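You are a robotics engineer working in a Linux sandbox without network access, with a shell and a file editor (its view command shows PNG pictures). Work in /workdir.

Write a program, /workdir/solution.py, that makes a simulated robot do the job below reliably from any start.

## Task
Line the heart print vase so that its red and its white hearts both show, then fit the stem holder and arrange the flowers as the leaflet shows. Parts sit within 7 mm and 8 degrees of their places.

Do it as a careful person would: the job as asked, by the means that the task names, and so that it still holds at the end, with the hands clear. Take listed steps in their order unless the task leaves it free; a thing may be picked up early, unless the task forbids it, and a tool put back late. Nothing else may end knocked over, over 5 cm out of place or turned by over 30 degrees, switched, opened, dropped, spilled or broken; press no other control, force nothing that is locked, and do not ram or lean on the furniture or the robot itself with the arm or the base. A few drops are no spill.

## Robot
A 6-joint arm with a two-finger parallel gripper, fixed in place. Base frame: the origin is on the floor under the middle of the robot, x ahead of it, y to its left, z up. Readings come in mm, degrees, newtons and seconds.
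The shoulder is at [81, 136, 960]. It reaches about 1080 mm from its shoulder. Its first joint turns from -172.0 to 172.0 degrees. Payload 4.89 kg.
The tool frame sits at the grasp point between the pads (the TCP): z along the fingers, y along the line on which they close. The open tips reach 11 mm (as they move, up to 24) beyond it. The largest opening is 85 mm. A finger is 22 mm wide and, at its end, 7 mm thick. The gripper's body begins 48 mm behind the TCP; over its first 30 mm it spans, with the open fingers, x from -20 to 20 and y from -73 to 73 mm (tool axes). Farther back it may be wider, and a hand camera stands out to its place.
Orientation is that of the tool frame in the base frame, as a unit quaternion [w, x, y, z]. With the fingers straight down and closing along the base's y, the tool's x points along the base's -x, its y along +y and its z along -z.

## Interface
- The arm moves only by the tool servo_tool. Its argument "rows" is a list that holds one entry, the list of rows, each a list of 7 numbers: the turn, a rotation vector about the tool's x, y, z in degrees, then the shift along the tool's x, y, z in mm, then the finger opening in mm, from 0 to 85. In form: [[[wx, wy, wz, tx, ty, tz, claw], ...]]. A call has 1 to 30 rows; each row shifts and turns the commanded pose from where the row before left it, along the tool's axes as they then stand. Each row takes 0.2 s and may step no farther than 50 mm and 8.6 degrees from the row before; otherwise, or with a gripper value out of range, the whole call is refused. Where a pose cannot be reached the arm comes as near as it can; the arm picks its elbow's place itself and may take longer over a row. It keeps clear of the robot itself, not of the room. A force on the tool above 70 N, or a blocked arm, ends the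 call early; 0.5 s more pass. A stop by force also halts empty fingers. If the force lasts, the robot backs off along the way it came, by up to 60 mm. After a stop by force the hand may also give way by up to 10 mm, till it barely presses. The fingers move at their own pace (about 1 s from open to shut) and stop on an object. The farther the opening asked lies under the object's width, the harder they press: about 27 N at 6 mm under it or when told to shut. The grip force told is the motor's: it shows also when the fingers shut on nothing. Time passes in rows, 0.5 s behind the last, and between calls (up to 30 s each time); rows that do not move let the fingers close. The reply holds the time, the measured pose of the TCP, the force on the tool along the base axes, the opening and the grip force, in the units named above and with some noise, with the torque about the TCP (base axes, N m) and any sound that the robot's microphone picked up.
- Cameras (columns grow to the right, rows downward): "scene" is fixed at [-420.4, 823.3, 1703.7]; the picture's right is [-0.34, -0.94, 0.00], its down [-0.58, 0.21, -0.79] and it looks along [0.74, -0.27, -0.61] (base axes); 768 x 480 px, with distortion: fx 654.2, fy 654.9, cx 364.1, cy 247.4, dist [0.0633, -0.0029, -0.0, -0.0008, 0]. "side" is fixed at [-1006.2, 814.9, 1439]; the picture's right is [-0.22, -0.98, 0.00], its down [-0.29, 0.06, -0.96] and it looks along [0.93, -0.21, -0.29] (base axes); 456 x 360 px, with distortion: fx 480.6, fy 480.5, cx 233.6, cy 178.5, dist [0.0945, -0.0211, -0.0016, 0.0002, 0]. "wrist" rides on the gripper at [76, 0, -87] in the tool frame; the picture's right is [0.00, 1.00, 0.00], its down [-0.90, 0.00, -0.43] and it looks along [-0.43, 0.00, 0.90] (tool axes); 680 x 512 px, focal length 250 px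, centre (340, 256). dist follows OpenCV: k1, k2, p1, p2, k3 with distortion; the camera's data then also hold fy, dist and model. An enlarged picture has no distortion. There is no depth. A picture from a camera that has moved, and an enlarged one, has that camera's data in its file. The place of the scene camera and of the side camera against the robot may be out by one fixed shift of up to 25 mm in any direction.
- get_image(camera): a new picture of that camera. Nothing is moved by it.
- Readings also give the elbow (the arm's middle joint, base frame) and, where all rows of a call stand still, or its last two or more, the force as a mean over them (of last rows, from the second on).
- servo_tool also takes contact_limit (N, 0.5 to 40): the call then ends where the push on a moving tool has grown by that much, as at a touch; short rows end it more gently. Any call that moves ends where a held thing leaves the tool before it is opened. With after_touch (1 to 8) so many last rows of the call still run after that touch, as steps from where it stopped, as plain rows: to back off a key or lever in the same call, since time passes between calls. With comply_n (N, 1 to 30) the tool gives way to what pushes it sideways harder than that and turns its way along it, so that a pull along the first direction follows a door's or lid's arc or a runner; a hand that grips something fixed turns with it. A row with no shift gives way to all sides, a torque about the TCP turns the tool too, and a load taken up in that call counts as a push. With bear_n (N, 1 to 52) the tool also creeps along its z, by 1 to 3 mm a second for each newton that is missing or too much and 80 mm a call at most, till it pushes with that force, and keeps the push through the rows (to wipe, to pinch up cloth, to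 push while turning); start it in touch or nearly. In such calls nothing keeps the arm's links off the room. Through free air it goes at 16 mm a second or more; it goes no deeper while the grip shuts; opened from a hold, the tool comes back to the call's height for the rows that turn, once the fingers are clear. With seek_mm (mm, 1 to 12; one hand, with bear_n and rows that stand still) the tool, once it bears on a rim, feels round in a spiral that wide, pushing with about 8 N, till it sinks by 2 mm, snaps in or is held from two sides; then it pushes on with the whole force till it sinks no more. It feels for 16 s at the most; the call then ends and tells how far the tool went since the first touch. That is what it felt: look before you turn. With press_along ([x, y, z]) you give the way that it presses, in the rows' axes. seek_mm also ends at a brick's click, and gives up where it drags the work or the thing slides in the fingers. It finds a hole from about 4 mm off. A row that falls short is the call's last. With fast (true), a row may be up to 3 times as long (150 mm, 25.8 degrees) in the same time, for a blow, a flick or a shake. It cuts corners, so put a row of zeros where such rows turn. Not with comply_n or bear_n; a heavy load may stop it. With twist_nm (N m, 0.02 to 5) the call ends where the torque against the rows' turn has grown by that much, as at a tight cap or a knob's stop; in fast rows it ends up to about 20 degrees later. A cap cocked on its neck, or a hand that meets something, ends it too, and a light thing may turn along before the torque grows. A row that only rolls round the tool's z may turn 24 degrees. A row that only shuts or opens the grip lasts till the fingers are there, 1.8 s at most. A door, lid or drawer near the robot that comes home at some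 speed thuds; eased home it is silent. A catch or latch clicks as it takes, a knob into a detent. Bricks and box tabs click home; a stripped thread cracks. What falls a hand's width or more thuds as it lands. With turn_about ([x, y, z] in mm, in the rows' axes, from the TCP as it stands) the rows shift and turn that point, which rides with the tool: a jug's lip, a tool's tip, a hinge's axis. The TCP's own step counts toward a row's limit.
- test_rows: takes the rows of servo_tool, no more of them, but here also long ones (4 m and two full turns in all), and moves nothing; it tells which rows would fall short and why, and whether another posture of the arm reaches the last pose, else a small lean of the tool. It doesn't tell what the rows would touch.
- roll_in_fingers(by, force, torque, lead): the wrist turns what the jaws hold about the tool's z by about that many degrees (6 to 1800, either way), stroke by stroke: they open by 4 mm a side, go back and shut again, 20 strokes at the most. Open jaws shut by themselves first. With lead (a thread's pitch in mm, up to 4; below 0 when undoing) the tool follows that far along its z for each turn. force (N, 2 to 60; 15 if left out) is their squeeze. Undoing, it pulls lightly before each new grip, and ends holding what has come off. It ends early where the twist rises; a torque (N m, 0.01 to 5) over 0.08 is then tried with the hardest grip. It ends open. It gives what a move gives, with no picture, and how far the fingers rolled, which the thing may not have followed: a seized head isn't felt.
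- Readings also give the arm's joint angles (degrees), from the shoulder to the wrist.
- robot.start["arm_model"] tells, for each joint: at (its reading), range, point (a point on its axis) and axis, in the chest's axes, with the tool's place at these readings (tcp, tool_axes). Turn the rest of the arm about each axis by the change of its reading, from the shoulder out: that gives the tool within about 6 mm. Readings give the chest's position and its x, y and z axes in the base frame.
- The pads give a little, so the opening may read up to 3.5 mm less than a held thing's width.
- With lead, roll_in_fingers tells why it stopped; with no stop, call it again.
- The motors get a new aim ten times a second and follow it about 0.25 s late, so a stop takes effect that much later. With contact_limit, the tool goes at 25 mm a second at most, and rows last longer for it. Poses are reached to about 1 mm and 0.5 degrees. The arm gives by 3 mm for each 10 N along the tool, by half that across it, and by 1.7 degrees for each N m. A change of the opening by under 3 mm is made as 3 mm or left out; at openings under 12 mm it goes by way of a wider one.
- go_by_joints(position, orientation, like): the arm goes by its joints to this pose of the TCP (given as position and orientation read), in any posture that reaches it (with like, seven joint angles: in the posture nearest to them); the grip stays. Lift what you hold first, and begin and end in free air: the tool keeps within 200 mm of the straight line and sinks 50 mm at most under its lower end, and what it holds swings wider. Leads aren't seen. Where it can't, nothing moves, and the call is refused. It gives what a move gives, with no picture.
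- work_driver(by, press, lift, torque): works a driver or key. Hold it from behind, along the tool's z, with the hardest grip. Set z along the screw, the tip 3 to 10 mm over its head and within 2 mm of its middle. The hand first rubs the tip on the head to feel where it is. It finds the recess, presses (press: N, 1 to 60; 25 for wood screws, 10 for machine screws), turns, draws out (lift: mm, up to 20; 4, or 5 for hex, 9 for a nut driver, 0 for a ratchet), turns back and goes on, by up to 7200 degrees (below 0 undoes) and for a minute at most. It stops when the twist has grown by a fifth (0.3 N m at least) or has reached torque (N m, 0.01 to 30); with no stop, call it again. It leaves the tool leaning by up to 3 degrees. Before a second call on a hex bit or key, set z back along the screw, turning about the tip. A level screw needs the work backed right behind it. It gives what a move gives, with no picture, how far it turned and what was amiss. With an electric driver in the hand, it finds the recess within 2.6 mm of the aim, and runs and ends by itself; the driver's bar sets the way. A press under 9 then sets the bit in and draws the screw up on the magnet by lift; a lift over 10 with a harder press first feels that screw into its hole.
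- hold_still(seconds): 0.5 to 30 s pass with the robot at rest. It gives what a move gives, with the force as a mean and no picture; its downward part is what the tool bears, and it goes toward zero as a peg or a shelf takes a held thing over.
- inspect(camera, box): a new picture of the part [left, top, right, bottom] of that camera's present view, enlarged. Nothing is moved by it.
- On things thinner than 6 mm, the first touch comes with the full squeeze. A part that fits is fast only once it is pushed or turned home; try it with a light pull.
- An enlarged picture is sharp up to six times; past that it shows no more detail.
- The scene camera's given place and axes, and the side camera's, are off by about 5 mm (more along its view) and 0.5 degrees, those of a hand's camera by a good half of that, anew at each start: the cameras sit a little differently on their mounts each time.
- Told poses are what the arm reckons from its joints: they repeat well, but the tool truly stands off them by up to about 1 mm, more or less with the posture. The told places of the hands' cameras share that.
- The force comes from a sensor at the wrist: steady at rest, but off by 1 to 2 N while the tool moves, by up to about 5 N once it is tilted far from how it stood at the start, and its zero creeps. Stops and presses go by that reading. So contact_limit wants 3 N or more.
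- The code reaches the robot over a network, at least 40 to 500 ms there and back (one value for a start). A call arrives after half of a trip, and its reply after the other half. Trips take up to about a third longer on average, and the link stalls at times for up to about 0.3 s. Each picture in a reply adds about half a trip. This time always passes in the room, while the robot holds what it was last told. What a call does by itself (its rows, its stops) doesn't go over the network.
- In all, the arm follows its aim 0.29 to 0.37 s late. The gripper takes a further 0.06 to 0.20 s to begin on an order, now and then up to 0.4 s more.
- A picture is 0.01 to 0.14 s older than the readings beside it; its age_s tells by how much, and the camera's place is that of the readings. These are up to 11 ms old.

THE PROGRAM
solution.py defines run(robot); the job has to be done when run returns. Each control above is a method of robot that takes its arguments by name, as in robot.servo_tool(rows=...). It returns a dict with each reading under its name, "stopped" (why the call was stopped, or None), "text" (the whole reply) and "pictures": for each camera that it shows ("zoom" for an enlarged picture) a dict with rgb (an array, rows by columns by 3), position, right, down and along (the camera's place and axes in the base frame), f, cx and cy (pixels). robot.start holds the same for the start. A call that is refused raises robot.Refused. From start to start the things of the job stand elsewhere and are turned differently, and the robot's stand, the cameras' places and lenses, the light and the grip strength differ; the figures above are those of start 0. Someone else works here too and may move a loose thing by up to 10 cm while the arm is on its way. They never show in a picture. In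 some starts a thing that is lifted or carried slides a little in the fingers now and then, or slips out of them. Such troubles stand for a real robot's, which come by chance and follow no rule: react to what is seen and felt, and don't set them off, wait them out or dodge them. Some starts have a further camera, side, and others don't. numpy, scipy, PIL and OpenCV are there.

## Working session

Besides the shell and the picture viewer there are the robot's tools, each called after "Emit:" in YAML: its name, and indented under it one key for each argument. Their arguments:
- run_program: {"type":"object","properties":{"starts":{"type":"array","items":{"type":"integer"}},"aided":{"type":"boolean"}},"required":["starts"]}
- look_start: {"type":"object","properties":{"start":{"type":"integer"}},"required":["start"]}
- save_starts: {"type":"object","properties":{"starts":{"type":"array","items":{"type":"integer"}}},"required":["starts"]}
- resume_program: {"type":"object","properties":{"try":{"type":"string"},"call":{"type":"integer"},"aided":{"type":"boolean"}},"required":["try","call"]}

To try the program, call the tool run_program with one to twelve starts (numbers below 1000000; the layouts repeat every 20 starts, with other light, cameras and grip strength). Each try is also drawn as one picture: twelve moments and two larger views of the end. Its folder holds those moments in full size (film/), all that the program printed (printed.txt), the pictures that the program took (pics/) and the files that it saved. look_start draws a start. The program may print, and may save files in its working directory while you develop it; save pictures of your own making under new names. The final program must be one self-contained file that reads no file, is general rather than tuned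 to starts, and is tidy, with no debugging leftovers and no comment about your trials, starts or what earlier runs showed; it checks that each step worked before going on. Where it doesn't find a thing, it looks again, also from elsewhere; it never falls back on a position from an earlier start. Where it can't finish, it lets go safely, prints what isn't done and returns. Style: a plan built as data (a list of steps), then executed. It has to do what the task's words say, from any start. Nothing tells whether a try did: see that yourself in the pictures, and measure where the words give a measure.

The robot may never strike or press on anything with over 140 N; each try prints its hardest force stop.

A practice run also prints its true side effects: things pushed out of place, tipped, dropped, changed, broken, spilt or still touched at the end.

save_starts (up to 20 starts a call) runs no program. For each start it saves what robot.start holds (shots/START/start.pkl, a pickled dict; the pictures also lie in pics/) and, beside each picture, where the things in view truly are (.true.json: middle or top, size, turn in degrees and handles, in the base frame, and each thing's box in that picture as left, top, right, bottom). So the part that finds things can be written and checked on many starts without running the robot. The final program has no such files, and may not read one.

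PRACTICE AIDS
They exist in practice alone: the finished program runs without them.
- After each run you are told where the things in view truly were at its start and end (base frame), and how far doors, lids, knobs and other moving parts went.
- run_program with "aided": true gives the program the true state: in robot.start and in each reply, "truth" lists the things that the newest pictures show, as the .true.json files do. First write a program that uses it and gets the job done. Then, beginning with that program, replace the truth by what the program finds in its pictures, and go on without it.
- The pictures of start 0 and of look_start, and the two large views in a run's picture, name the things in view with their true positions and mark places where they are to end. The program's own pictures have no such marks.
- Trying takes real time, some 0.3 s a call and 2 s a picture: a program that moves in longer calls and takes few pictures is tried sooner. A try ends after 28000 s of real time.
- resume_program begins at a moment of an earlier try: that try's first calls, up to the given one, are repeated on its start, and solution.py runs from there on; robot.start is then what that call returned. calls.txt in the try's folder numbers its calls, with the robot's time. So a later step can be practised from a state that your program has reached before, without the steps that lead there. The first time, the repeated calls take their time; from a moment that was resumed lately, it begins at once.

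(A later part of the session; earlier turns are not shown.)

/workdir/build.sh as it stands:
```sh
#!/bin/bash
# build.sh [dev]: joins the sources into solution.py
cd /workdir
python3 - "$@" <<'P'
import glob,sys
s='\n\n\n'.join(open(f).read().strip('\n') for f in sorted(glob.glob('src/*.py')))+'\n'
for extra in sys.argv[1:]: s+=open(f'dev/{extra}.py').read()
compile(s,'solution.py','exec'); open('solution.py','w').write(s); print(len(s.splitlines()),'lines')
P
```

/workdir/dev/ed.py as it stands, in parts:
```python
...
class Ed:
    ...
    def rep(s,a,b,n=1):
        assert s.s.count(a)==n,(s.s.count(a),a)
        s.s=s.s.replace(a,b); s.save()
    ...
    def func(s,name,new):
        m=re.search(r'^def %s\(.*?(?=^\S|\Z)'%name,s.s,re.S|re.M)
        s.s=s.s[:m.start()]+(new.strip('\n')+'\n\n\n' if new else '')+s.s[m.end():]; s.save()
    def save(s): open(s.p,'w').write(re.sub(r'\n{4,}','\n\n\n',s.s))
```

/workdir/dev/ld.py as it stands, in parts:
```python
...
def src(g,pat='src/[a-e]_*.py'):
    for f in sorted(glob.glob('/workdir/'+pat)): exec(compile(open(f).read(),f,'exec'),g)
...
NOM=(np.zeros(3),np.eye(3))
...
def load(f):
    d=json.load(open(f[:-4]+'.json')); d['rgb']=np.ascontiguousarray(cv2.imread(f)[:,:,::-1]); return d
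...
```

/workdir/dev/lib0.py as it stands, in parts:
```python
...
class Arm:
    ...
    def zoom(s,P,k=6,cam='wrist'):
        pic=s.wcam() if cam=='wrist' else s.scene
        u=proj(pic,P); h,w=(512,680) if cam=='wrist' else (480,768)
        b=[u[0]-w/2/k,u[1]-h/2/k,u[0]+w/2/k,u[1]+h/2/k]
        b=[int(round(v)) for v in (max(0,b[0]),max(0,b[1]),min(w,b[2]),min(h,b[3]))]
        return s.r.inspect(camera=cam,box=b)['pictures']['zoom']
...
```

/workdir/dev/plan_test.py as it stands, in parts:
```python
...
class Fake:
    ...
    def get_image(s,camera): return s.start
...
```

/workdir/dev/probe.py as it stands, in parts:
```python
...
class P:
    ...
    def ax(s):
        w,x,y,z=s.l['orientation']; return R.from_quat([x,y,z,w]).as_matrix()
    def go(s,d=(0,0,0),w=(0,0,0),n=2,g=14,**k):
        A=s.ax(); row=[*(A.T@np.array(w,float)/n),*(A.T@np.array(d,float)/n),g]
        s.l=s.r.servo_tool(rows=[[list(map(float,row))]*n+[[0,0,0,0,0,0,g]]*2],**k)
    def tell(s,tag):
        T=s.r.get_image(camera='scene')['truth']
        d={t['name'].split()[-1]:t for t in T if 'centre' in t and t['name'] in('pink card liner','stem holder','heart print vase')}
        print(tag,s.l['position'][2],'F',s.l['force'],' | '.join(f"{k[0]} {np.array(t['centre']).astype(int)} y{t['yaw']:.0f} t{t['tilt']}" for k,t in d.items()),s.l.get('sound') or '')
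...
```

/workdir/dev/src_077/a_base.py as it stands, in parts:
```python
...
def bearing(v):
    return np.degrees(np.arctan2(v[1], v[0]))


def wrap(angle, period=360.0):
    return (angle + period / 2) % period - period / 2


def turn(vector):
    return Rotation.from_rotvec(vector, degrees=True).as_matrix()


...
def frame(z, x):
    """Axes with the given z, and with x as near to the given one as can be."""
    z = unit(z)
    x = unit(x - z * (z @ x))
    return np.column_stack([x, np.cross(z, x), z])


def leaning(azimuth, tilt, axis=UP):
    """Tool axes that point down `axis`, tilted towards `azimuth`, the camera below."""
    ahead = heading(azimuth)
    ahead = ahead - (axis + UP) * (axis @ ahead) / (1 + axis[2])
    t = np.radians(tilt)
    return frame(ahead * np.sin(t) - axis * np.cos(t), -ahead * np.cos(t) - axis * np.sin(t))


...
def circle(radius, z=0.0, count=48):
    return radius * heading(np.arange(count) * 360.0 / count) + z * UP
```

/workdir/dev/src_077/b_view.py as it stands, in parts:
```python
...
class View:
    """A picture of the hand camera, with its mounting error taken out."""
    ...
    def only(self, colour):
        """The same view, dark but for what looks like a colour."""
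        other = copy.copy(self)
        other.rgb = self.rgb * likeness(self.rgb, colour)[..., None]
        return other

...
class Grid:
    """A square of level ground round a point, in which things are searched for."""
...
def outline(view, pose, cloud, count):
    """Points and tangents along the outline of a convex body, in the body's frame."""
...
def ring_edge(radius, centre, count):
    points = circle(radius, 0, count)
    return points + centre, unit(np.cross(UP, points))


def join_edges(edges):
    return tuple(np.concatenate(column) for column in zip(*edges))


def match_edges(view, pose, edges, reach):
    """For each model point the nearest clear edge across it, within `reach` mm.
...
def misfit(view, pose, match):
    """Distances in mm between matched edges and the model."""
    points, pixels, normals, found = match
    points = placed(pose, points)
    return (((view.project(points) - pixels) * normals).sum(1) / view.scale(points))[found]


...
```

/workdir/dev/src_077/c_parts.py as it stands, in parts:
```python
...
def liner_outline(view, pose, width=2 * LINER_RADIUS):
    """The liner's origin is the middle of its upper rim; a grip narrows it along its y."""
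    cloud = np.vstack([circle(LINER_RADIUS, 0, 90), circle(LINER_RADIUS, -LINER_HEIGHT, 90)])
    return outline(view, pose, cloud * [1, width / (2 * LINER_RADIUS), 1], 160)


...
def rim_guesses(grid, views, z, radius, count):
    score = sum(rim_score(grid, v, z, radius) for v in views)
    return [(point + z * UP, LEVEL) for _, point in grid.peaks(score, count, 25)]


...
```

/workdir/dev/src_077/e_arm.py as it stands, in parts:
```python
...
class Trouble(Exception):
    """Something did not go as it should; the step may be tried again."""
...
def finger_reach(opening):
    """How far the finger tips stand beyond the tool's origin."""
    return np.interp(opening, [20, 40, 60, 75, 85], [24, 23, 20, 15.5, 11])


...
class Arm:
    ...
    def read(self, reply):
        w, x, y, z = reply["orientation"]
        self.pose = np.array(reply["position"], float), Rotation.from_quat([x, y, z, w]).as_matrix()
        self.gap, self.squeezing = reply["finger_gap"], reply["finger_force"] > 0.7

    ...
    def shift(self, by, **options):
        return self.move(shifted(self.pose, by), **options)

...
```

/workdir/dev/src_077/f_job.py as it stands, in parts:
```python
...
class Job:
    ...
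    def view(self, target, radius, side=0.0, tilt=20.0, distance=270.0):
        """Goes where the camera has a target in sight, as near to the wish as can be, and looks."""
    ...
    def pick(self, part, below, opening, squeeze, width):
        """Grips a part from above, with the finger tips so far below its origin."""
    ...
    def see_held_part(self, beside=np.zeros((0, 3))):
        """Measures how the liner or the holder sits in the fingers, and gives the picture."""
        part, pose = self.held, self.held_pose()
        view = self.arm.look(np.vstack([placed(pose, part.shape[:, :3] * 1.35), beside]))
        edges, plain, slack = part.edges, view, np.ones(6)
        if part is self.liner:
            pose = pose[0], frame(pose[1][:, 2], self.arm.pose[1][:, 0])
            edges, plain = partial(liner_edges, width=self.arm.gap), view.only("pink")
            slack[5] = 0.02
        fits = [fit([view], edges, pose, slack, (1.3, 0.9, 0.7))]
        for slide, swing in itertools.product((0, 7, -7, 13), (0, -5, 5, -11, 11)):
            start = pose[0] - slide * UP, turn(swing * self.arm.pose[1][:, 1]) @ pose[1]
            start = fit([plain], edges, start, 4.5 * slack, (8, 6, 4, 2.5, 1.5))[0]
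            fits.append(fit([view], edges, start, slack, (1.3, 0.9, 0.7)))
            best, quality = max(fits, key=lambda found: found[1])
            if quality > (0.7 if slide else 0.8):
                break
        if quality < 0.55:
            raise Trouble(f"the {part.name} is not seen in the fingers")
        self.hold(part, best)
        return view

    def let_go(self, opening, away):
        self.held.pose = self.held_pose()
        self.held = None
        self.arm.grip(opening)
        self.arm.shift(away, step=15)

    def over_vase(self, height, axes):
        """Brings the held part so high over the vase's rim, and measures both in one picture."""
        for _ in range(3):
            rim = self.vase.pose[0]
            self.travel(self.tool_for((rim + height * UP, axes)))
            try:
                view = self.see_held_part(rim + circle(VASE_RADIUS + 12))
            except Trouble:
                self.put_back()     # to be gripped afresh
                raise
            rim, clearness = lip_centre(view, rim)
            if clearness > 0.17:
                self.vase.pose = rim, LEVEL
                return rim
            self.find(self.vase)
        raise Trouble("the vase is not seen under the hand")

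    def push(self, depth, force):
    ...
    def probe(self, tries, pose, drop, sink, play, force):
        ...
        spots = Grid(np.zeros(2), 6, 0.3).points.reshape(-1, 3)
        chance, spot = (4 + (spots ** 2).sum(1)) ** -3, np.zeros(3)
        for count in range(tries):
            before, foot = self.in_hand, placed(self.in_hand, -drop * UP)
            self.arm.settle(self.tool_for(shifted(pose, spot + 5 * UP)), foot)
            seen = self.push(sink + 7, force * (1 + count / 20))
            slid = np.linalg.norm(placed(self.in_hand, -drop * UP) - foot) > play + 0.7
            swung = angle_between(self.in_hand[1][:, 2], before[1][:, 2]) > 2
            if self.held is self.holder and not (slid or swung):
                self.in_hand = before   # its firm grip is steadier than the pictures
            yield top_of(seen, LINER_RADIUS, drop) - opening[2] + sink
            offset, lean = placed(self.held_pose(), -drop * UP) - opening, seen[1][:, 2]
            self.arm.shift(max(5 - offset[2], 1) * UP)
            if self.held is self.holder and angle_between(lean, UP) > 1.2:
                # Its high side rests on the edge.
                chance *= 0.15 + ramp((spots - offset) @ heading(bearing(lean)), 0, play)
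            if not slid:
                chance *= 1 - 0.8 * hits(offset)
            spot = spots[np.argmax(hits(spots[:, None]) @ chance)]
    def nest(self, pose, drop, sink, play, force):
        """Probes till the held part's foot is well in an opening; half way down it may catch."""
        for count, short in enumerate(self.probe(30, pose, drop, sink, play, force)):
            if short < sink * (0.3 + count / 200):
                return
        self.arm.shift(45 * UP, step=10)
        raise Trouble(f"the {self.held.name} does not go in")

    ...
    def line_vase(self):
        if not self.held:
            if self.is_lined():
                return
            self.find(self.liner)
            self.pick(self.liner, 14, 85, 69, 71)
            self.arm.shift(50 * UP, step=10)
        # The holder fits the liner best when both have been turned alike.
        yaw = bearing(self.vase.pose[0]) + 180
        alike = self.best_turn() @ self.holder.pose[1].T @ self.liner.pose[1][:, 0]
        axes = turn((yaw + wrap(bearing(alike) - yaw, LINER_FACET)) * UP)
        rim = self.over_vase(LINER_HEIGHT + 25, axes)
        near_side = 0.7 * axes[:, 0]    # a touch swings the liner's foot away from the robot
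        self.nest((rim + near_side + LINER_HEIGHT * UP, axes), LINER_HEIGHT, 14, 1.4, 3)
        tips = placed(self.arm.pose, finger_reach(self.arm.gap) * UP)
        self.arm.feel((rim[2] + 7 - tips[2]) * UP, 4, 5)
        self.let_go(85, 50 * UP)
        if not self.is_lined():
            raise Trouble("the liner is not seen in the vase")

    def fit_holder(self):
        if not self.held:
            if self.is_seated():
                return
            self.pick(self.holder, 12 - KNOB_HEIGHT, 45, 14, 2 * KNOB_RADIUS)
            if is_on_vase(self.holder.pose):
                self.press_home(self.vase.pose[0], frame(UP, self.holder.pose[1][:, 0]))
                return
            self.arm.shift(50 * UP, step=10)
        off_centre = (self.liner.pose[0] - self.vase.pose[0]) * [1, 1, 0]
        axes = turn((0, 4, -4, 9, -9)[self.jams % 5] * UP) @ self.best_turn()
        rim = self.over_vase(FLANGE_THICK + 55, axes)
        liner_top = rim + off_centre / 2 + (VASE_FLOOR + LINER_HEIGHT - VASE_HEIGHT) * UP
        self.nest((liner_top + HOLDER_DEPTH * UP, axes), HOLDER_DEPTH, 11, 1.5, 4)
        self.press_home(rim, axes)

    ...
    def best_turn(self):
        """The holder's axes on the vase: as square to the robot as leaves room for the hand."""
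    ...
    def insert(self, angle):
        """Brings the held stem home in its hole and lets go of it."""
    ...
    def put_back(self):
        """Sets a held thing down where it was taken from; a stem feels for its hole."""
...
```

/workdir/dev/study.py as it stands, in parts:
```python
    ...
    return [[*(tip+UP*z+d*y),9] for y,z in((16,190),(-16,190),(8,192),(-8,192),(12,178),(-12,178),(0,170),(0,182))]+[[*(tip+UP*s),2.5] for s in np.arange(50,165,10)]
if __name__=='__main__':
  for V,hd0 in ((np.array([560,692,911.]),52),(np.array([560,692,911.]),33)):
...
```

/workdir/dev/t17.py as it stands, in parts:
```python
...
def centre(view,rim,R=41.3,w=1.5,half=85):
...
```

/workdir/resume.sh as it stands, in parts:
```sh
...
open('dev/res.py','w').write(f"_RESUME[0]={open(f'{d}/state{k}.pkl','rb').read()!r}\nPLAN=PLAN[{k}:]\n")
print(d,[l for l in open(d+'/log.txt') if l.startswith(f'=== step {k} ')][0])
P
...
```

View /workdir/v/l171.png

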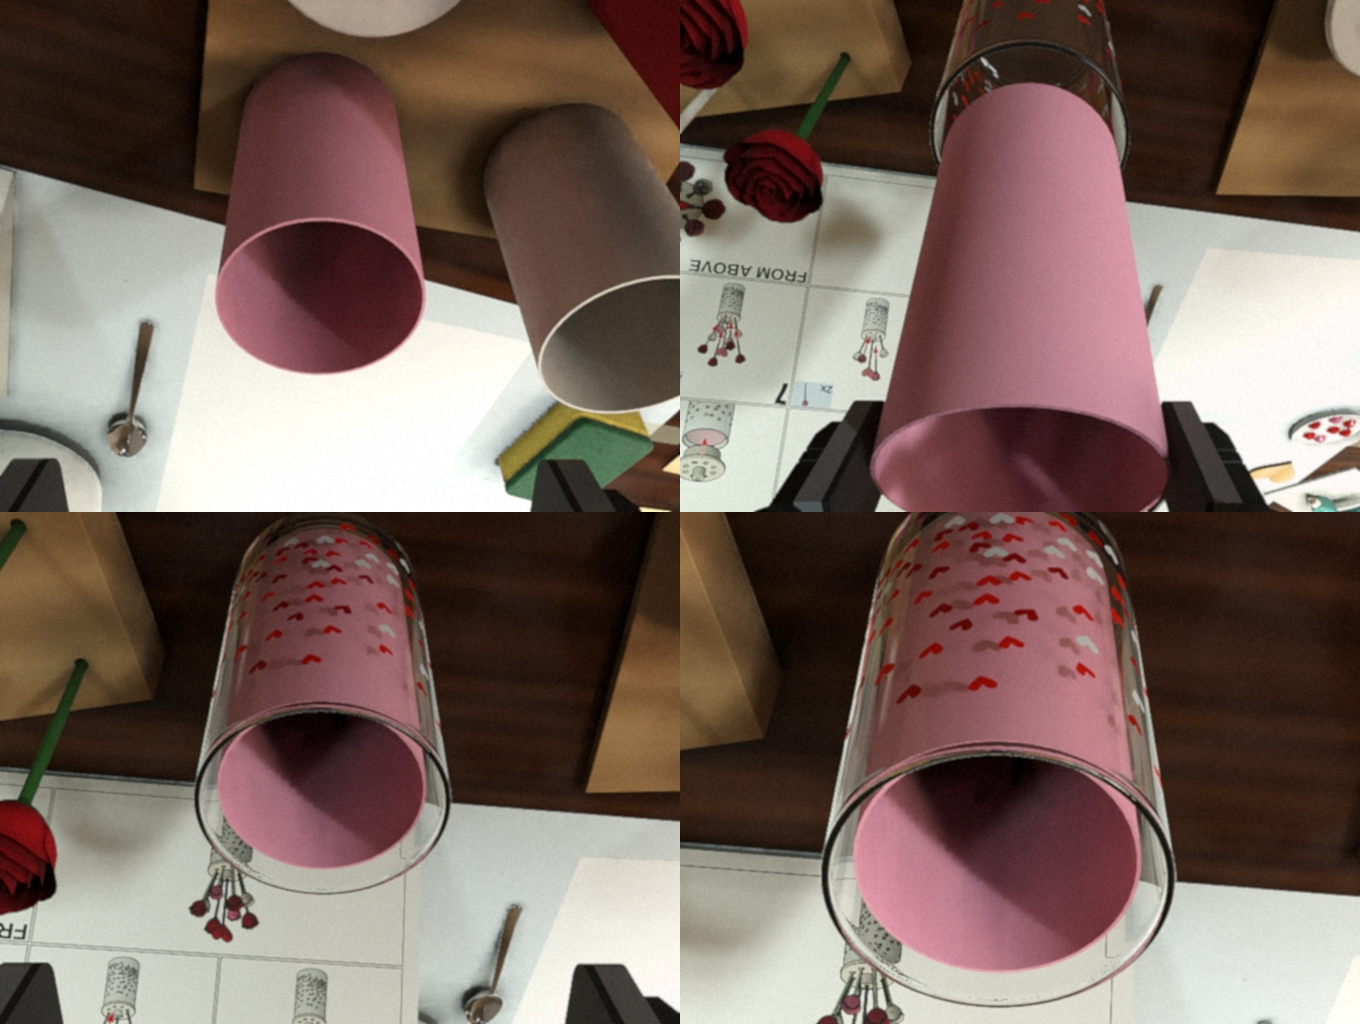

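```bash
cd /workdir && ./build.sh >/dev/null; sed -n 1,187p src/b_view.py | grep -v '^$' | sed -n 1,150p; cat dev/ld.py; cat runs/079_start171/pics/048_zoom.json
```

```text
# ---------------------------------------------------------------- pictures
class View:
    """A picture of the hand camera, with its mounting error taken out."""
    def __init__(self, picture, mount):
        axes = np.column_stack([picture["right"], picture["down"], picture["along"]])
        self.told = np.array(picture["position"], float), Rotation.from_matrix(axes).as_matrix()
        self.f = picture["f"]
        self.centre = np.array([picture["cx"], picture["cy"]]) - 0.5
        self.rgb = cv2.GaussianBlur(np.asarray(picture["rgb"], np.float32), (0, 0), 0.7)
        self.remount(mount)
    def remount(self, mount):
        self.eye, self.axes = compose(self.told, mount)
    def only(self, colour):
        """The same view, dark but for what looks like a colour."""
        other = copy.copy(self)
        other.rgb = self.rgb * likeness(self.rgb, colour)[..., None]
        return other
    def project(self, points):
        local = (points - self.eye) @ self.axes
        return self.centre + self.f * local[..., :2] / np.maximum(local[..., 2:], 1.0)
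    def scale(self, point):
        """Pixels for each mm at a point."""
        return self.f / ((point - self.eye) @ self.axes[:, 2])
    def window(self, length, point):
        """An odd number of pixels that is about as wide as a length at a point."""
        return int(np.clip(length * self.scale(point), 3, 151)) | 1
    def inside(self, pixels):
        height, width = self.rgb.shape[:2]
        return np.all((pixels > 1) & (pixels < [width - 2, height - 2]), axis=-1)
    def sample(self, pixels, image=None):
        image = self.rgb if image is None else image
        flat = pixels.reshape(-1, pixels.shape[-2], 2).astype(np.float32)
        out = cv2.remap(image, flat, None, cv2.INTER_LINEAR, borderMode=cv2.BORDER_REPLICATE)
        return out.reshape(pixels.shape[:-1] + image.shape[2:])
class Grid:
    """A square of level ground round a point, in which things are searched for."""
    def __init__(self, middle, half, step):
        self.step = step
        ticks = np.arange(-half, half + step / 2, step)
        x, y = np.meshgrid(middle[0] + ticks, middle[1] + ticks)
        self.points = np.stack([x, y, 0 * x], -1)
    def flatten(self, view, z, image=None):
        """The picture laid out on the plane at height z, and where it covers that plane."""
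        pixels = view.project(self.points + z * UP)
        return view.sample(pixels, image), view.inside(pixels)
    def ring_sum(self, field, radius, width, waves):
        """Mean of a complex field round a ring, weighted by exp(-i waves angle)."""
        size = int((radius + 3 * width) / self.step)
        y, x = np.mgrid[-size:size + 1, -size:size + 1] * self.step
        kernel = np.exp(-0.5 * ((np.hypot(x, y) - radius) / width) ** 2)
        kernel = kernel / kernel.sum() * np.exp(-1j * waves * np.arctan2(y, x))
        def correlate(a, b):
            return cv2.filter2D(np.float32(a), -1, np.float32(b), borderType=cv2.BORDER_CONSTANT)
        return (correlate(field.real, kernel.real) - correlate(field.imag, kernel.imag)
                + 1j * (correlate(field.real, kernel.imag) + correlate(field.imag, kernel.real)))
    def read_at(self, score, offset):
        """For each cell, the score at an offset from it."""
        shift = np.column_stack([np.eye(2), -offset[:2] / self.step])
        return cv2.warpAffine(np.float32(score), shift, score.shape[::-1])
    def best_pattern(self, scores, offsets, yaws):
        """The yaw and the cell at which the scores, each read at its offset, add up to most."""
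        def best_at(yaw):
            total = sum(map(self.read_at, scores, offsets @ turn(yaw * UP).T))
            return total.max(), yaw, np.unravel_index(total.argmax(), total.shape)
        return max(map(best_at, yaws), key=lambda found: found[0])[1:]
    def peaks(self, score, count, spacing):
        """The best separate cells, as (row and column, ground point)."""
        highest = ndimage.maximum_filter(score, int(2 * spacing / self.step) | 1)
        tops = np.argwhere((score == highest) & (score > 0))
        order = np.argsort(-score[tuple(tops.T)])[:count]
        return [(tuple(tops[i]), self.points[tuple(tops[i])]) for i in order]
def rim_score(grid, view, z, radius):
    """How well edges follow a level circle of this radius and height, about each cell."""
    flat, seen = grid.flatten(view, z)
    flat = np.log(flat + 25)
    slope = cv2.Sobel(flat, -1, 1, 0) + 1j * cv2.Sobel(flat, -1, 0, 1)
    field = (slope ** 2).mean(-1) * seen
    field /= np.abs(field) + 0.05
    return grid.ring_sum(field, radius, max(1.2, grid.step), 2).real
def outline(view, pose, cloud, count):
    """Points and tangents along the outline of a convex body, in the body's frame."""
    pixels = view.project(placed(pose, cloud))
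    order = cv2.convexHull(pixels.astype(np.float32), returnPoints=False)[:, 0]
    order = np.append(order, order[0])
    along = np.append(0, np.cumsum(np.linalg.norm(np.diff(pixels[order], axis=0), axis=1)))
    stations = np.linspace(0, along[-1], count, endpoint=False)
    side = np.searchsorted(along, stations, "right") - 1
    sides = cloud[order[side + 1]] - cloud[order[side]]
    share = (stations - along[side]) / (along[side + 1] - along[side])
    return cloud[order[side]] + share[:, None] * sides, unit(sides)
def ring_edge(radius, centre, count):
    points = circle(radius, 0, count)
    return points + centre, unit(np.cross(UP, points))
def join_edges(edges):
    return tuple(np.concatenate(column) for column in zip(*edges))
def match_edges(view, pose, edges, reach):
    """For each model point the nearest clear edge across it, within `reach` mm.
    Gives the points, the edges' pixels, the normals, and which points found an edge.
    """
    points, tangents = edges
    pixels = view.project(placed(pose, points))
    keep = view.inside(pixels)
    points, pixels = points[keep], pixels[keep]
    if len(points) == 0:
        return points, pixels, pixels, np.zeros(0, bool)
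    along = unit(view.project(placed(pose, points + 0.2 * tangents[keep])) - pixels)
    normals = along[:, ::-1] * [1, -1]
    span = max(2.5, reach * view.scale(placed(pose, points.mean(0))))
    steps = np.arange(-span - 1, span + 1.01, 0.5)
    line = pixels[:, None] + steps[:, None] * normals[:, None]
    profile = np.log(sum(view.sample(line + k * along[:, None]) for k in (-1.2, 0, 1.2)) / 3 + 30)
    strength = np.linalg.norm(profile[:, 4:] - profile[:, :-4], axis=-1)
    steps = steps[2:-2]
    middle = strength[:, 1:-1]
    crest = (middle >= strength[:, :-2]) & (middle > strength[:, 2:]) & (middle > 0.035)
    worth = crest * np.minimum(middle, 0.2) * np.exp(-(steps[1:-1] / span) ** 2)
    rows, best = np.arange(len(points)), worth.argmax(1) + 1
    a, b, c = (strength[rows, best + k] for k in (-1, 0, 1))
    offset = steps[best] + 0.25 * np.clip((a - c) / np.minimum(a - 2 * b + c, -1e-6), -1, 1)
    return points, pixels + offset[:, None] * normals, normals, worth.max(1) > 0
def misfit(view, pose, match):
    """Distances in mm between matched edges and the model."""
    points, pixels, normals, found = match
    points = placed(pose, points)
    return (((view.project(points) - pixels) * normals).sum(1) / view.scale(points))[found]
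def moved(pose, delta):
    return pose[0] + delta[:3], turn(delta[3:]) @ pose[1]
def fit(views, model, pose, slack, reaches=(4, 2.5, 1.5, 1, 0.7)):
    """Fits a model's edges to pictures.
    `slack` is how far the pose may be expected to be off: three shifts, three turns.
    Gives the pose and the share of the model's points that lie on an edge.
    """
    slack, delta = np.asarray(slack, float), np.zeros(6)
    for reach in reaches:
        now = moved(pose, delta * slack)
        matches = [match_edges(v, now, model(v, now), reach) for v in views]
        def residuals(d):
            trial = moved(pose, d * slack)
            gaps = np.concatenate([misfit(v, trial, m) for v, m in zip(views, matches)])
            return np.append(np.sign(gaps) * np.sqrt(np.log1p((4 * gaps / reach) ** 2)), d)
        delta = least_squares(residuals, delta, max_nfev=12).x
    pose = moved(pose, delta * slack)
    good = sum((np.abs(misfit(v, pose, m)) < max(0.4, 0.8 / v.scale(pose[0]))).sum()
               for v, m in zip(views, matches))
    return pose, good / max(60, sum(len(m[0]) for m in matches))
import glob,pickle,sys,time
import numpy as np
np.set_printoptions(precision=2, suppress=True, linewidth=170)
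def src(g,pat='src/[a-e]_*.py'):
    for f in sorted(glob.glob('/workdir/'+pat)): exec(compile(open(f).read(),f,'exec'),g)
def datasets():
    for f in sorted(glob.glob('/workdir/runs/013_*/data.pkl')):
        d=pickle.load(open(f,'rb')); d['name']=f.split('/')[-2]; yield d
def tr(d,n): return [t for k,t in d['truth'].items() if k[0]==n]
NOM=(np.zeros(3),np.eye(3))
import cv2
def draw(view,pose,edges,col=(0,255,0),im=None):
    im=np.ascontiguousarray(view.rgb[:,:,::-1].astype(np.uint8)) if im is None else im
    P=pose[0]+edges[0]@pose[1].T
    for u in view.project(P): cv2.circle(im,(int(round(u[0]*16)),int(round(u[1]*16))),12,col,-1,cv2.LINE_AA,4)
    return im
def sheet(ims,cols,out='/workdir/v/a.png',sc=1):
    h=max(i.shape[0] for i in ims); w=max(i.shape[1] for i in ims)
    ims=[np.pad(i if i.ndim==3 else np.dstack([i]*3),((0,h-i.shape[0]),(0,w-i.shape[1]),(0,0))) for i in ims]
    while len(ims)%cols: ims.append(np.zeros_like(ims[0]))
    m=np.vstack([np.hstack(ims[i:i+cols]) for i in range(0,len(ims),cols)])
    cv2.imwrite(out,cv2.resize(m,None,fx=sc,fy=sc,interpolation=cv2.INTER_AREA) if sc!=1 else m)
import json
def load(f):
    d=json.load(open(f[:-4]+'.json')); d['rgb']=np.ascontiguousarray(cv2.imread(f)[:,:,::-1]); return d
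def pics(run): return sorted(glob.glob(f'/workdir/runs/{run}*/pics/*zoom.png'))
{"position": [410.6, 514.9, 1085.9], "right": [-0.7763, 0.6305, 0.0018], "down": [0.4435, 0.5441, 0.7123], "along": [0.448, 0.5537, -0.7019], "f": 1041.3, "cx": 333.7, "cy": 414.5, "age_s": 0.027}
```

```bash
cd /workdir && cat > /tmp/oval.py <<'P'
import sys,os,re; sys.path.insert(0,'/workdir/dev')
from ld import *
src(globals())
from multiprocessing import Pool
def one(run):
    fs=sorted(glob.glob(run+'/pics/*zoom.png'),key=lambda f:int(os.path.basename(f).split('_')[0]))
    J=[json.load(open(f[:-4]+'.json')) for f in fs[:70]]
    pairs=[i for i in range(1,len(J)) if np.linalg.norm(np.array(J[i]['position'])-J[i-1]['position'])<1 and J[i]['f']>J[i-1]['f']*1.15]
    out=''
    for i in pairs[1:4]:
        v=View(load(fs[i]),NOM); d=v.axes@np.array([(340-v.centre[0])/v.f,(256-v.centre[1])/v.f,1])
        p=v.eye+d*(858-v.eye[2])/d[2]; az=bearing(p)
        pk=v.only('pink')
        seat=np.append(p[:2],898.5),turn(az*UP)
        g=rim_guesses(Grid(p,50,0.8),[pk],898.5,37,1)[0]; seat=g[0],seat[1]
        seat,q=fit([pk],partial(liner_outline,width=73),seat,(8,8,0.3,0.3,0.3,0.01),(10,6,4,2.5,1.5))
        m=match_edges(pk,seat,liner_outline(pk,seat,73),2.0)
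        def res(x):
            pts=m[0]*[x[3]/74.8,x[2]/73,1]
            return misfit(pk,(seat[0]+[x[0],x[1],0],seat[1]),(pts,)+m[1:])
        r=least_squares(res,[0,0,73,74.8],loss='cauchy',f_scale=0.2)
        if np.median(abs(r.fun))<0.3: out+=f' w {r.x[2]:.1f} l {r.x[3]:.1f} e{np.median(abs(r.fun)):.2f}'; break
    g=''
    if os.path.exists(run+'/log.txt'):
        L=open(run+'/log.txt').read()
        g=' '.join('%s/%s'%x for x in re.findall(r'grip<pick<line_vase.* g ([\d.]+) ([\d.]+)',L))+' last '+' '.join('%s/%s'%x for x in re.findall(r'feel<line_vase.* g ([\d.]+) ([\d.]+)',L))+f" plug {L.count('holder (18')} sh {L.count('holder (13')}"
    return os.path.basename(run)+out+'  '+g
def safe(r):
    try: return one(r)
    except Exception as e: return r+' '+repr(e)
if __name__=='__main__':
    runs=[r for a in sys.argv[1:] for r in sorted(glob.glob(f'/workdir/runs/{a}*')) if os.path.isdir(r+'/pics')]
    for l in Pool(4).map(safe,runs): print(l)
P
python3 /tmp/oval.py 076 077 078 079
```

```text
076_start130 w 73.5 l 74.4 e0.17  68.8/9.0 last 68.8/8.5 plug 1 sh 1
076_start141 w 72.3 l 74.8 e0.17  71.6/0.1 69.5/3.6 last 69.5/3.4 plug 2 sh 8
076_start145 w 72.4 l 75.4 e0.12  70.7/4.2 69.9/2.3 last 69.9/1.9 plug 3 sh 12
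077_start141 w 72.1 l 76.2 e0.14  70.7/5.3 70.4/1.6 70.0/3.1 last 70.0/3.1 plug 1 sh 8
077_start159 w 73.7 l 74.6 e0.28  71.0/5.1 last 70.6/4.0 plug 1 sh 1
077_start160 w 73.6 l 73.7 e0.09  71.3/6.5 last 70.8/5.2 plug 1 sh 2
077_start162 w 73.4 l 75.0 e0.15  69.1/8.3 last 68.8/7.6 plug 1 sh 1
077_start163 w 73.9 l 73.8 e0.16  71.2/3.6 last 71.2/3.6 plug 1 sh 1
077_start164 w 73.4 l 74.1 e0.10  71.2/4.5 last 70.8/4.3 plug 1 sh 1
077_start165 w 73.5 l 75.2 e0.20  70.8/5.2 last 70.8/4.7 plug 1 sh 1
077_start166 w 73.4 l 74.5 e0.12  71.2/4.6 73.5/1.3 70.8/3.4 last 70.3/3.0 plug 1 sh 1
078_start167 w 73.5 l 74.4 e0.19  
078_start168 w 73.4 l 74.1 e0.13  
078_start169 w 73.1 l 73.6 e0.11  
078_start170 w 73.5 l 74.5 e0.18  
078_start171 w 70.7 l 76.2 e0.20  
078_start172 w -303.4 l 600.0 e0.02  
078_start173 w 73.4 l 74.1 e0.08  
078_start174 w 73.2 l 74.6 e0.18  
078_start175 w 14.4 l -318.9 e0.05  
078_start176 w 73.7 l 75.1 e0.22  
078_start177 w 73.5 l 74.9 e0.18  
078_start178 w 73.7 l 74.5 e0.15  
079_start171  69.2/0.1 69.7/0.8 last 69.7/0.9 plug 52 sh 33
```

```bash
cd /workdir; cp /tmp/oval.py dev/oval.py; cat > dev/squash.py <<'P'
import numpy as np
from PIL import Image
def width(robot,tag):
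    pic=robot.inspect(camera='wrist',box=[220,200,460,381])['pictures']['zoom']; a=np.asarray(pic['rgb'],float)
    r,g,b=np.moveaxis(a,-1,0); m=(r>1.2*g)&(b>0.95*g)&(r>70)
    w=[]
    for row in m:
        k=np.flatnonzero(np.convolve(row,np.ones(7),'same')>6.5)
        k=k[(k>60)&(k<620)]
        w.append(k[-1]-k[0]+7 if len(k) else 0)
    w=np.array(w); print(tag,'px',w[[60,120,170,200,230,260,290]])
def grip(robot,g,n=3):
    l=robot.servo_tool(rows=[[[0,0,0,0,0,0,g]]*n]); print(f"{g}:{l['finger_gap']}/{l['finger_force']}{'!' if l['stopped'] else ''}",end=' ')
def run(robot):
    width(robot,'start')
    for seq in SEQS:
        for g in seq: grip(robot,g)
        grip(robot,85); width(robot,'')
P
cat dev/squash.py > solution.py; echo "SEQS=[(78,75,72),(72,),(75,72,69),(72,69),(73,70),(70,),(69,69),()]" >> solution.py
```

```text
(no output)
```

Emit:
resume_program:
  try: "079_start171"
  call: 25

```text
start 171: the program ran to its end; ended at 76 s after 31 calls; force stops 0; side effects: none; picture: runs/081_start171/film.png
truly, at the start (base frame, mm): heart print vase middle [517.0, 645.0, 833.0], turned 43.0 degrees; pink card liner middle [401.0, 827.0, 831.0], turned -37.0 degrees; stem holder middle [337.0, 742.0, 796.0], turned -37.0 degrees; heart pick middle [675.0, 549.0, 864.0], turned -30.0 degrees; red rose middle [608.0, 587.0, 847.0], turned -30.0 degrees; white rosebud middle [548.0, 478.0, 831.0], turned -30.0 degrees; red rose middle [739.0, 513.0, 847.0], turned -30.0 degrees; pink rosebud middle [611.0, 442.0, 831.0], turned -30.0 degrees; red rose middle [577.0, 533.0, 848.0], turned -30.0 degrees; white rosebud middle [677.0, 405.0, 831.0], turned -30.0 degrees; red rose middle [707.0, 457.0, 848.0], turned -30.0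 degrees; pink rosebud middle [642.0, 495.0, 831.0], turned -30.0 degrees
truly, at the end (base frame, mm): heart print vase middle [517.0, 645.0, 833.0], turned 43.0 degrees; pink card liner middle [401.0, 826.0, 831.0], turned -37.0 degrees; stem holder middle [337.0, 742.0, 796.0], turned -37.0 degrees; heart pick middle [675.0, 549.0, 864.0], turned -30.0 degrees; red rose middle [608.0, 587.0, 847.0], turned -30.0 degrees; white rosebud middle [548.0, 478.0, 831.0], turned -30.0 degrees; red rose middle [739.0, 513.0, 847.0], turned -30.0 degrees; pink rosebud middle [611.0, 442.0, 831.0], turned -30.0 degrees; red rose middle [577.0, 533.0, 848.0], turned -30.0 degrees; white rosebud middle [677.0, 405.0, 831.0], turned -30.0 degrees; red rose middle [707.0, 457.0, 848.0], turned -30.0 degrees; pink rosebud middle [642.0, 495.0, 831.0], turned -30.0 degrees; white card liner middle [302.0, 902.0, 831.0], turned -37.0 degrees; liner board middle [319.0, 821.0, 764.0], turned -37.0 degrees; red card liner middle [237.0, 816.0, 831.0], turned -37.0 degrees; teaspoon middle [605.0, 951.0, 767.0], turned 47.0 degrees
start px [294 304 364 377 361 373 378]
78:78.5/0.1 75:75.1/0.0 72:72.8/0.1! 85:85.3/0.0  px [282 306 315 338 336 360 374]
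72:72.8/1.4 85:85.3/0.0  px [276 298 322 345 345 360 376]
75:75.1/0.1 72:72.8/1.0 69:68.9/7.4 85:85.3/0.0  px [284 306 316 335 344 363 377]
72:72.8/1.4 69:69.7/1.3! 85:85.3/0.1  px [269 293 305 318 330 345 358]
73:73.3/0.0 70:70.7/0.9 85:85.3/0.0  px [261 295 313 326 325 335 359]
70:70.7/0.9 85:85.3/0.0  px [268 293 315 325 336 347 359]
69:68.4/3.3 69:68.4/3.4 85:85.3/0.1  px [263 292 310 322 324 348 359]
85:85.3/0.1  px [263 291 308 326 328 339 356]
```

```bash
cd /workdir && cat dev/probe.py dev/squash.py > solution.py; cat >> solution.py <<'P'

def run(robot):
    p=P(robot); width(robot,'start'); A=p.ax(); U=np.array([0,0,1.])
    def g(tag): print(tag,p.l['finger_gap'],p.l['finger_force'],p.l['stopped'],p.l['force'])
    for side in (1,-1,1):
        d=side*36*A[:,1]-7.3*A[:,2]
        p.go(40*U,g=85); p.go(d,g=24,n=4); p.go(-40*U,g=24,n=4); g('down'); p.tell('')
        p.go(g=0,n=3); g('shut'); p.tell('')
        p.go(50*U,g=0,n=4); g('up'); p.tell('')
        robot.get_image(camera='wrist')
        p.go(-49*U,g=0,n=6); p.go(g=24,n=3); p.go(39*U,g=24); p.go(-d,g=85,n=4); p.go(-40*U,g=85,n=4)
        width(robot,'after')
P
```

```text
(no output)
```

Emit:
resume_program:
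  try: "079_start171"
  call: 25
  aided: true

```text
start 171: the program ran to its end; ended at 103 s after 46 calls; force stops 0; side effects: none; picture: runs/082_start171/film.png
truly, at the start (base frame, mm): heart print vase middle [517.0, 645.0, 833.0], turned 43.0 degrees; pink card liner middle [401.0, 827.0, 831.0], turned -37.0 degrees; stem holder middle [337.0, 742.0, 796.0], turned -37.0 degrees; heart pick middle [675.0, 549.0, 864.0], turned -30.0 degrees; red rose middle [608.0, 587.0, 847.0], turned -30.0 degrees; white rosebud middle [548.0, 478.0, 831.0], turned -30.0 degrees; red rose middle [739.0, 513.0, 847.0], turned -30.0 degrees; pink rosebud middle [611.0, 442.0, 831.0], turned -30.0 degrees; red rose middle [577.0, 533.0, 848.0], turned -30.0 degrees; white rosebud middle [677.0, 405.0, 831.0], turned -30.0 degrees; red rose middle [707.0, 457.0, 848.0], turned -30.0 degrees; pink rosebud middle [642.0, 495.0, 831.0], turned -30.0 degrees
truly, at the end (base frame, mm): heart print vase middle [517.0, 645.0, 833.0], turned 43.0 degrees; pink card liner middle [400.0, 824.0, 831.0], turned -38.0 degrees; stem holder middle [337.0, 742.0, 796.0], turned -37.0 degrees; heart pick middle [675.0, 549.0, 864.0], turned -30.0 degrees; red rose middle [608.0, 587.0, 847.0], turned -30.0 degrees; white rosebud middle [548.0, 478.0, 831.0], turned -30.0 degrees; red rose middle [739.0, 513.0, 847.0], turned -30.0 degrees; pink rosebud middle [611.0, 442.0, 831.0], turned -30.0 degrees; red rose middle [577.0, 533.0, 848.0], turned -30.0 degrees; white rosebud middle [677.0, 405.0, 831.0], turned -30.0 degrees; red rose middle [707.0, 457.0, 848.0], turned -30.0 degrees; pink rosebud middle [642.0, 495.0, 831.0], turned -30.0 degrees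; white card liner middle [302.0, 902.0, 831.0], turned -37.0 degrees; liner board middle [319.0, 821.0, 764.0], turned -37.0 degrees; red card liner middle [237.0, 816.0, 831.0], turned -37.0 degrees; teaspoon middle [605.0, 951.0, 767.0], turned 47.0 degrees
start px [308 313 359 359 354 370 377]
down 23.9 0.1 None [1.8, 0.3, 0.6]
 900.0 F [1.8, 0.3, 0.6] v [517 645 833] y43 t0 | l [401 827 831] y-37 t0 | h [337 742 796] y-37 t0 
shut 4.7 41.5 None [1.6, 0.7, 0.8]
 900.0 F [1.6, 0.7, 0.8] v [517 645 833] y43 t0 | l [400 823 833] y-43 t2 | h [337 742 796] y-37 t0 
up 4.7 41.7 None [1.8, 0.1, -0.3]
 950.1 F [1.8, 0.1, -0.3] v [517 645 833] y43 t0 | l [400 824 883] y-43 t2 | h [337 742 796] y-37 t0 
after px [323 353 368 377 365 377 399]
down 24.4 0.0 None [1.2, 0.3, 0.9]
 900.6 F [1.2, 0.3, 0.9] v [517 645 833] y43 t0 | l [400 825 831] y-42 t0 | h [337 742 796] y-37 t0 
shut 4.4 41.1 None [1.4, 0.4, 0.6]
 900.6 F [1.4, 0.4, 0.6] v [517 645 833] y43 t0 | l [399 824 833] y-39 t2 | h [337 742 796] y-37 t0 
up 4.4 40.7 None [1.6, 0.5, -0.6]
 950.8 F [1.6, 0.5, -0.6] v [517 645 833] y43 t0 | l [399 824 883] y-39 t2 | h [337 742 796] y-37 t0 
after px [289 319 334 351 365 380 404]
down 23.7 0.1 None [1.5, 0.6, -0.2]
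 899.9 F [1.5, 0.6, -0.2] v [517 645 833] y43 t0 | l [399 824 831] y-39 t0 | h [337 742 796] y-37 t0 
shut 4.7 41.5 None [1.4, 0.3, 0.0]
 899.9 F [1.4, 0.3, 0.0] v [517 645 833] y43 t0 | l [400 822 833] y-41 t2 | h [337 742 796] y-37 t0 
up 4.7 41.7 None [1.1, 0.9, -0.1]
 949.5 F [1.1, 0.9, -0.1] v [517 645 833] y43 t0 | l [400 823 882] y-40 t2 | h [337 742 796] y-37 t0 
after px [325 318 372 389 388 381 396]
```

```bash
cd /workdir && python3 - <<'P'
from PIL import Image
import glob
w=sorted(glob.glob('runs/082_start171/pics/*wrist.png')); z=sorted(glob.glob('runs/082_start171/pics/*zoom.png'))
print(w,z)
ims=[Image.open(f).convert('RGB') for f in (w[-3],w[-2],z[0],z[-1])]
W,H=ims[0].size
m=Image.new('RGB',(W*2,H*2))
for k,i in enumerate(ims): m.paste(i.resize((W,H)),((k%2)*W,(k//2)*H))
m.save('v/l171.png')
P
```

```text
['runs/082_start171/pics/043_wrist.png', 'runs/082_start171/pics/061_wrist.png', 'runs/082_start171/pics/079_wrist.png'] ['runs/082_start171/pics/033_zoom.png', 'runs/082_start171/pics/051_zoom.png', 'runs/082_start171/pics/069_zoom.png', 'runs/082_start171/pics/087_zoom.png']
```

View /workdir/v/l171.png

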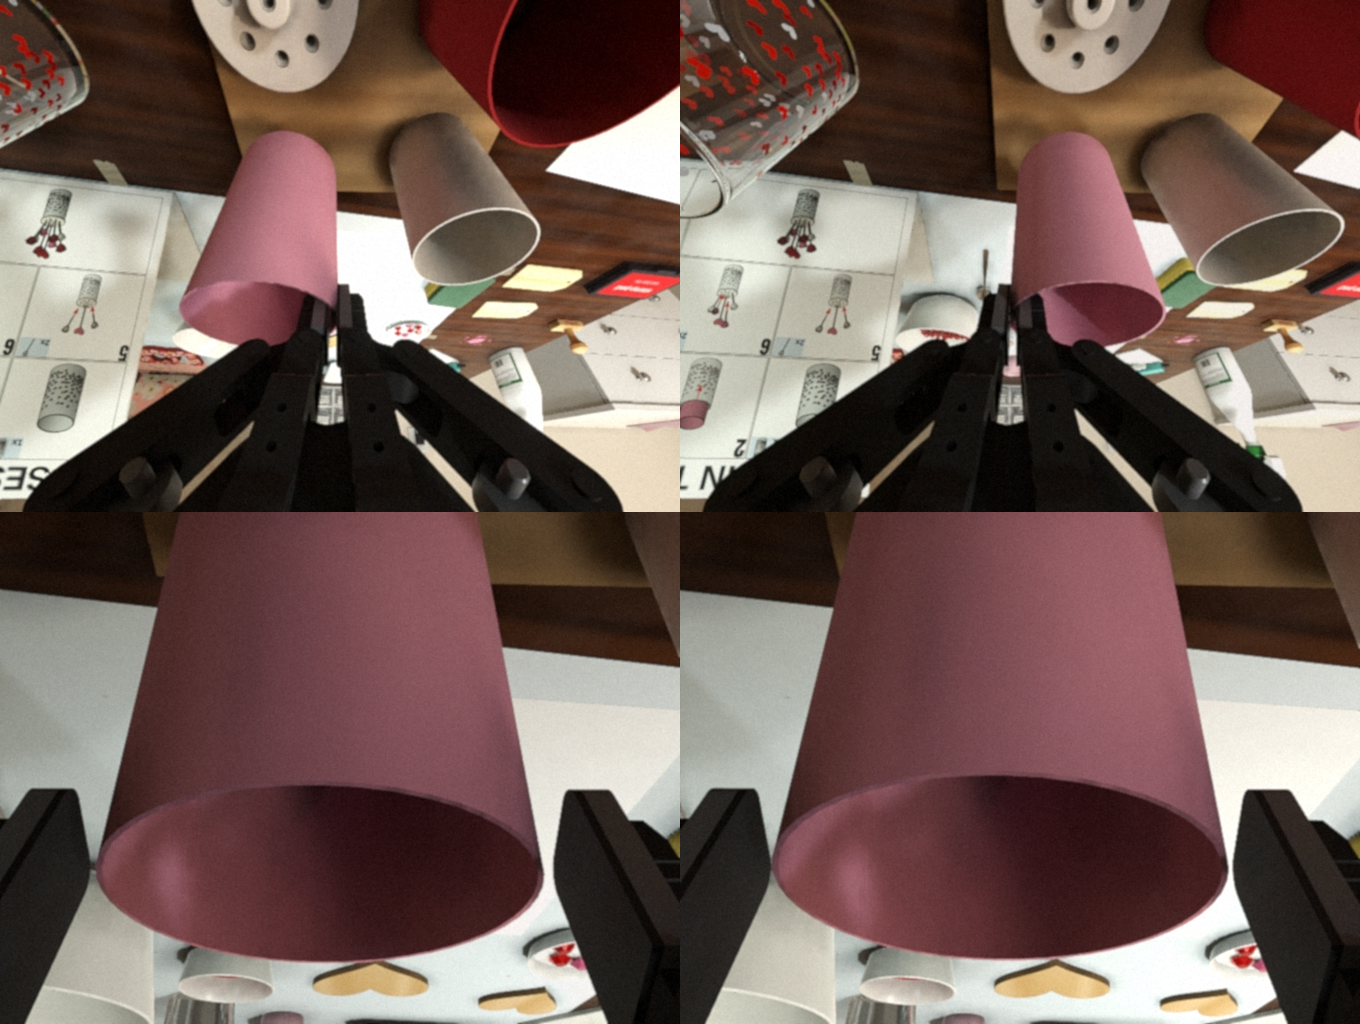

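```bash
cd /workdir && cat dev/ed.py && grep -n "width\|LINER_FACET" src/*.py | cut -c1-140; grep -n -A8 "^def leaning" src/a_base.py
```

```text
import re
class Ed:
    def __init__(s,name): s.p=f'src/{name}.py'; s.s=open(s.p).read()
    def rep(s,a,b,n=1):
        assert s.s.count(a)==n,(s.s.count(a),a)
        s.s=s.s.replace(a,b); s.save()
    def meth(s,name,new):
        m=re.search(r'^    def %s\(.*?(?=^    def |^    # ---- |^    @|^\n\n# -----|^\n\n?\S|\Z)'%name,s.s,re.S|re.M)
        s.s=s.s[:m.start()]+(new.strip('\n')+'\n\n' if new else '')+s.s[m.end():]; s.save()
    def func(s,name,new):
        m=re.search(r'^def %s\(.*?(?=^\S|\Z)'%name,s.s,re.S|re.M)
        s.s=s.s[:m.start()]+(new.strip('\n')+'\n\n\n' if new else '')+s.s[m.end():]; s.save()
    def save(s): open(s.p,'w').write(re.sub(r'\n{4,}','\n\n\n',s.s))
src/a_base.py:28:LINER_RADIUS, LINER_HEIGHT, LINER_FACET = 37.4, 126.0, 22.5
src/b_view.py:36:        height, width = self.rgb.shape[:2]
src/b_view.py:37:        return np.all((pixels > 1) & (pixels < [width - 2, height - 2]), axis=-1)
src/b_view.py:60:    def ring_sum(self, field, radius, width, waves):
src/b_view.py:62:        size = int((radius + 3 * width) / self.step)
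src/b_view.py:64:        kernel = np.exp(-0.5 * ((np.hypot(x, y) - radius) / width) ** 2)
src/c_parts.py:51:def liner_outline(view, pose, width=2 * LINER_RADIUS):
src/c_parts.py:54:    return outline(view, pose, cloud * [1, width / (2 * LINER_RADIUS), 1], 160)
src/c_parts.py:57:def liner_edges(view, pose, width=2 * LINER_RADIUS):
src/c_parts.py:59:    return join_edges([liner_outline(view, pose, width),
src/c_parts.py:60:                       (rim * [1, width / (2 * LINER_RADIUS), 1], tangents)])
src/d_stems.py:10:    head: float         # half the head's width
src/f_job.py:333:    def pick(self, part, below, opening, squeeze, width):
src/f_job.py:337:            return part.pose[0] - below * UP - finger_reach(width) * axes[:, 2], axes
src/f_job.py:360:        if abs(self.arm.gap - width) > 2.5:
src/f_job.py:373:            edges, plain = partial(liner_edges, width=self.arm.gap), view.only("pink")
src/f_job.py:486:        axes = turn((yaw + wrap(bearing(alike) - yaw, LINER_FACET)) * UP)
78:def leaning(azimuth, tilt, axis=UP):
79-    """Tool axes that point down `axis`, tilted towards `azimuth`, the camera below."""
80-    ahead = heading(azimuth)
81-    ahead = ahead - (axis + UP) * (axis @ ahead) / (1 + axis[2])
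82-    t = np.radians(tilt)
83-    return frame(ahead * np.sin(t) - axis * np.cos(t), -ahead * np.cos(t) - axis * np.sin(t))
84-
85-
86-def compose(a, b):
```

```bash
cd /workdir && python3 - <<'P'
import sys; sys.path.insert(0,'dev')
from ed import Ed
a=Ed('a_base'); a.rep("LINER_RADIUS, LINER_HEIGHT, LINER_FACET = 37.4, 126.0, 22.5","LINER_RADIUS, LINER_HEIGHT, LINER_WALL = 37.4, 126.0, 4.5")
c=Ed('c_parts')
c.func('liner_outline','''
def liner_outline(view, pose):
    """The liner's origin is the middle of its upper rim."""
    cloud = np.vstack([circle(LINER_RADIUS, 0, 90), circle(LINER_RADIUS, -LINER_HEIGHT, 90)])
    return outline(view, pose, cloud, 160)
''')
c.func('liner_edges','''
def liner_edges(view, pose):
    return join_edges([liner_outline(view, pose), ring_edge(LINER_RADIUS, 0 * UP, 60)])
''')
f=Ed('f_job')
f.rep('''    def pick(self, part, below, opening, squeeze, width):
        """Grips a part from above, with the finger tips so far below its origin."""
        def grasp(azimuth):
            axes = leaning(azimuth, 25)
            return part.pose[0] - below * UP - finger_reach(width) * axes[:, 2], axes
''','''    def pick(self, part, tips, opening, squeeze, width):
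        """Grips a part from above; the finger tips go so far beyond, left of and above it."""
        def grasp(azimuth):
            axes = leaning(azimuth, 25)
            return part.pose[0] + turn(azimuth * UP) @ tips - finger_reach(width) * axes[:, 2], axes
''')
f.rep('''        edges, plain, slack = part.edges, view, np.ones(6)
        if part is self.liner:
            pose = pose[0], frame(pose[1][:, 2], self.arm.pose[1][:, 0])
            edges, plain = partial(liner_edges, width=self.arm.gap), view.only("pink")
            slack[5] = 0.02
''','''        edges, plain, slack = part.edges, view, np.ones(6)
        if part is self.liner:
            pose = pose[0], frame(pose[1][:, 2], self.arm.pose[1][:, 0])
            plain, slack[5] = view.only("pink"), 0.02
''')
f.rep('''            except Trouble:
                self.put_back()     # to be gripped afresh
                raise
''','''            except Trouble:
                break
''')
f.rep('''        raise Trouble("the vase is not seen under the hand")
''','''        self.put_back()     # to be gripped afresh
        raise Trouble("it is not seen over the vase")
''')
f.rep('''            if self.held is self.holder and not (slid or swung):
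                self.in_hand = before   # its firm grip is steadier than the pictures
''','''            if not (slid or swung):
                self.in_hand = before   # the firm grip is steadier than the pictures
''')
f.rep('''            self.pick(self.liner, 14, 85, 69, 71)
            self.arm.shift(50 * UP, step=10)
        # The holder fits the liner best when both have been turned alike.
        yaw = bearing(self.vase.pose[0]) + 180
        alike = self.best_turn() @ self.holder.pose[1].T @ self.liner.pose[1][:, 0]
        axes = turn((yaw + wrap(bearing(alike) - yaw, LINER_FACET)) * UP)
        rim = self.over_vase(LINER_HEIGHT + 25, axes)
        near_side = 0.7 * axes[:, 0]    # a touch swings the liner's foot away from the robot
        self.nest((rim + near_side + LINER_HEIGHT * UP, axes), LINER_HEIGHT, 14, 1.4, 3)
''','''            # Pinched by its wall, the liner stays round enough for the holder.
            self.pick(self.liner, (3, LINER_RADIUS - LINER_WALL / 2, -14), 30, 0, LINER_WALL)
            self.arm.shift(50 * UP, step=10)
        axes = turn((bearing(self.vase.pose[0]) + 180) * UP)
        rim = self.over_vase(LINER_HEIGHT + 25, axes)
        self.nest((rim + LINER_HEIGHT * UP, axes), LINER_HEIGHT, 14, 1.4, 3)
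''')
f.rep("self.let_go(85, 50 * UP)","self.let_go(30, 50 * UP)")
f.rep("self.pick(self.holder, 12 - KNOB_HEIGHT, 45, 14, 2 * KNOB_RADIUS)","self.pick(self.holder, (KNOB_HEIGHT - 12) * UP, 45, 14, 2 * KNOB_RADIUS)")
P
./build.sh dbg x_three
```

```text
1943 lines
```

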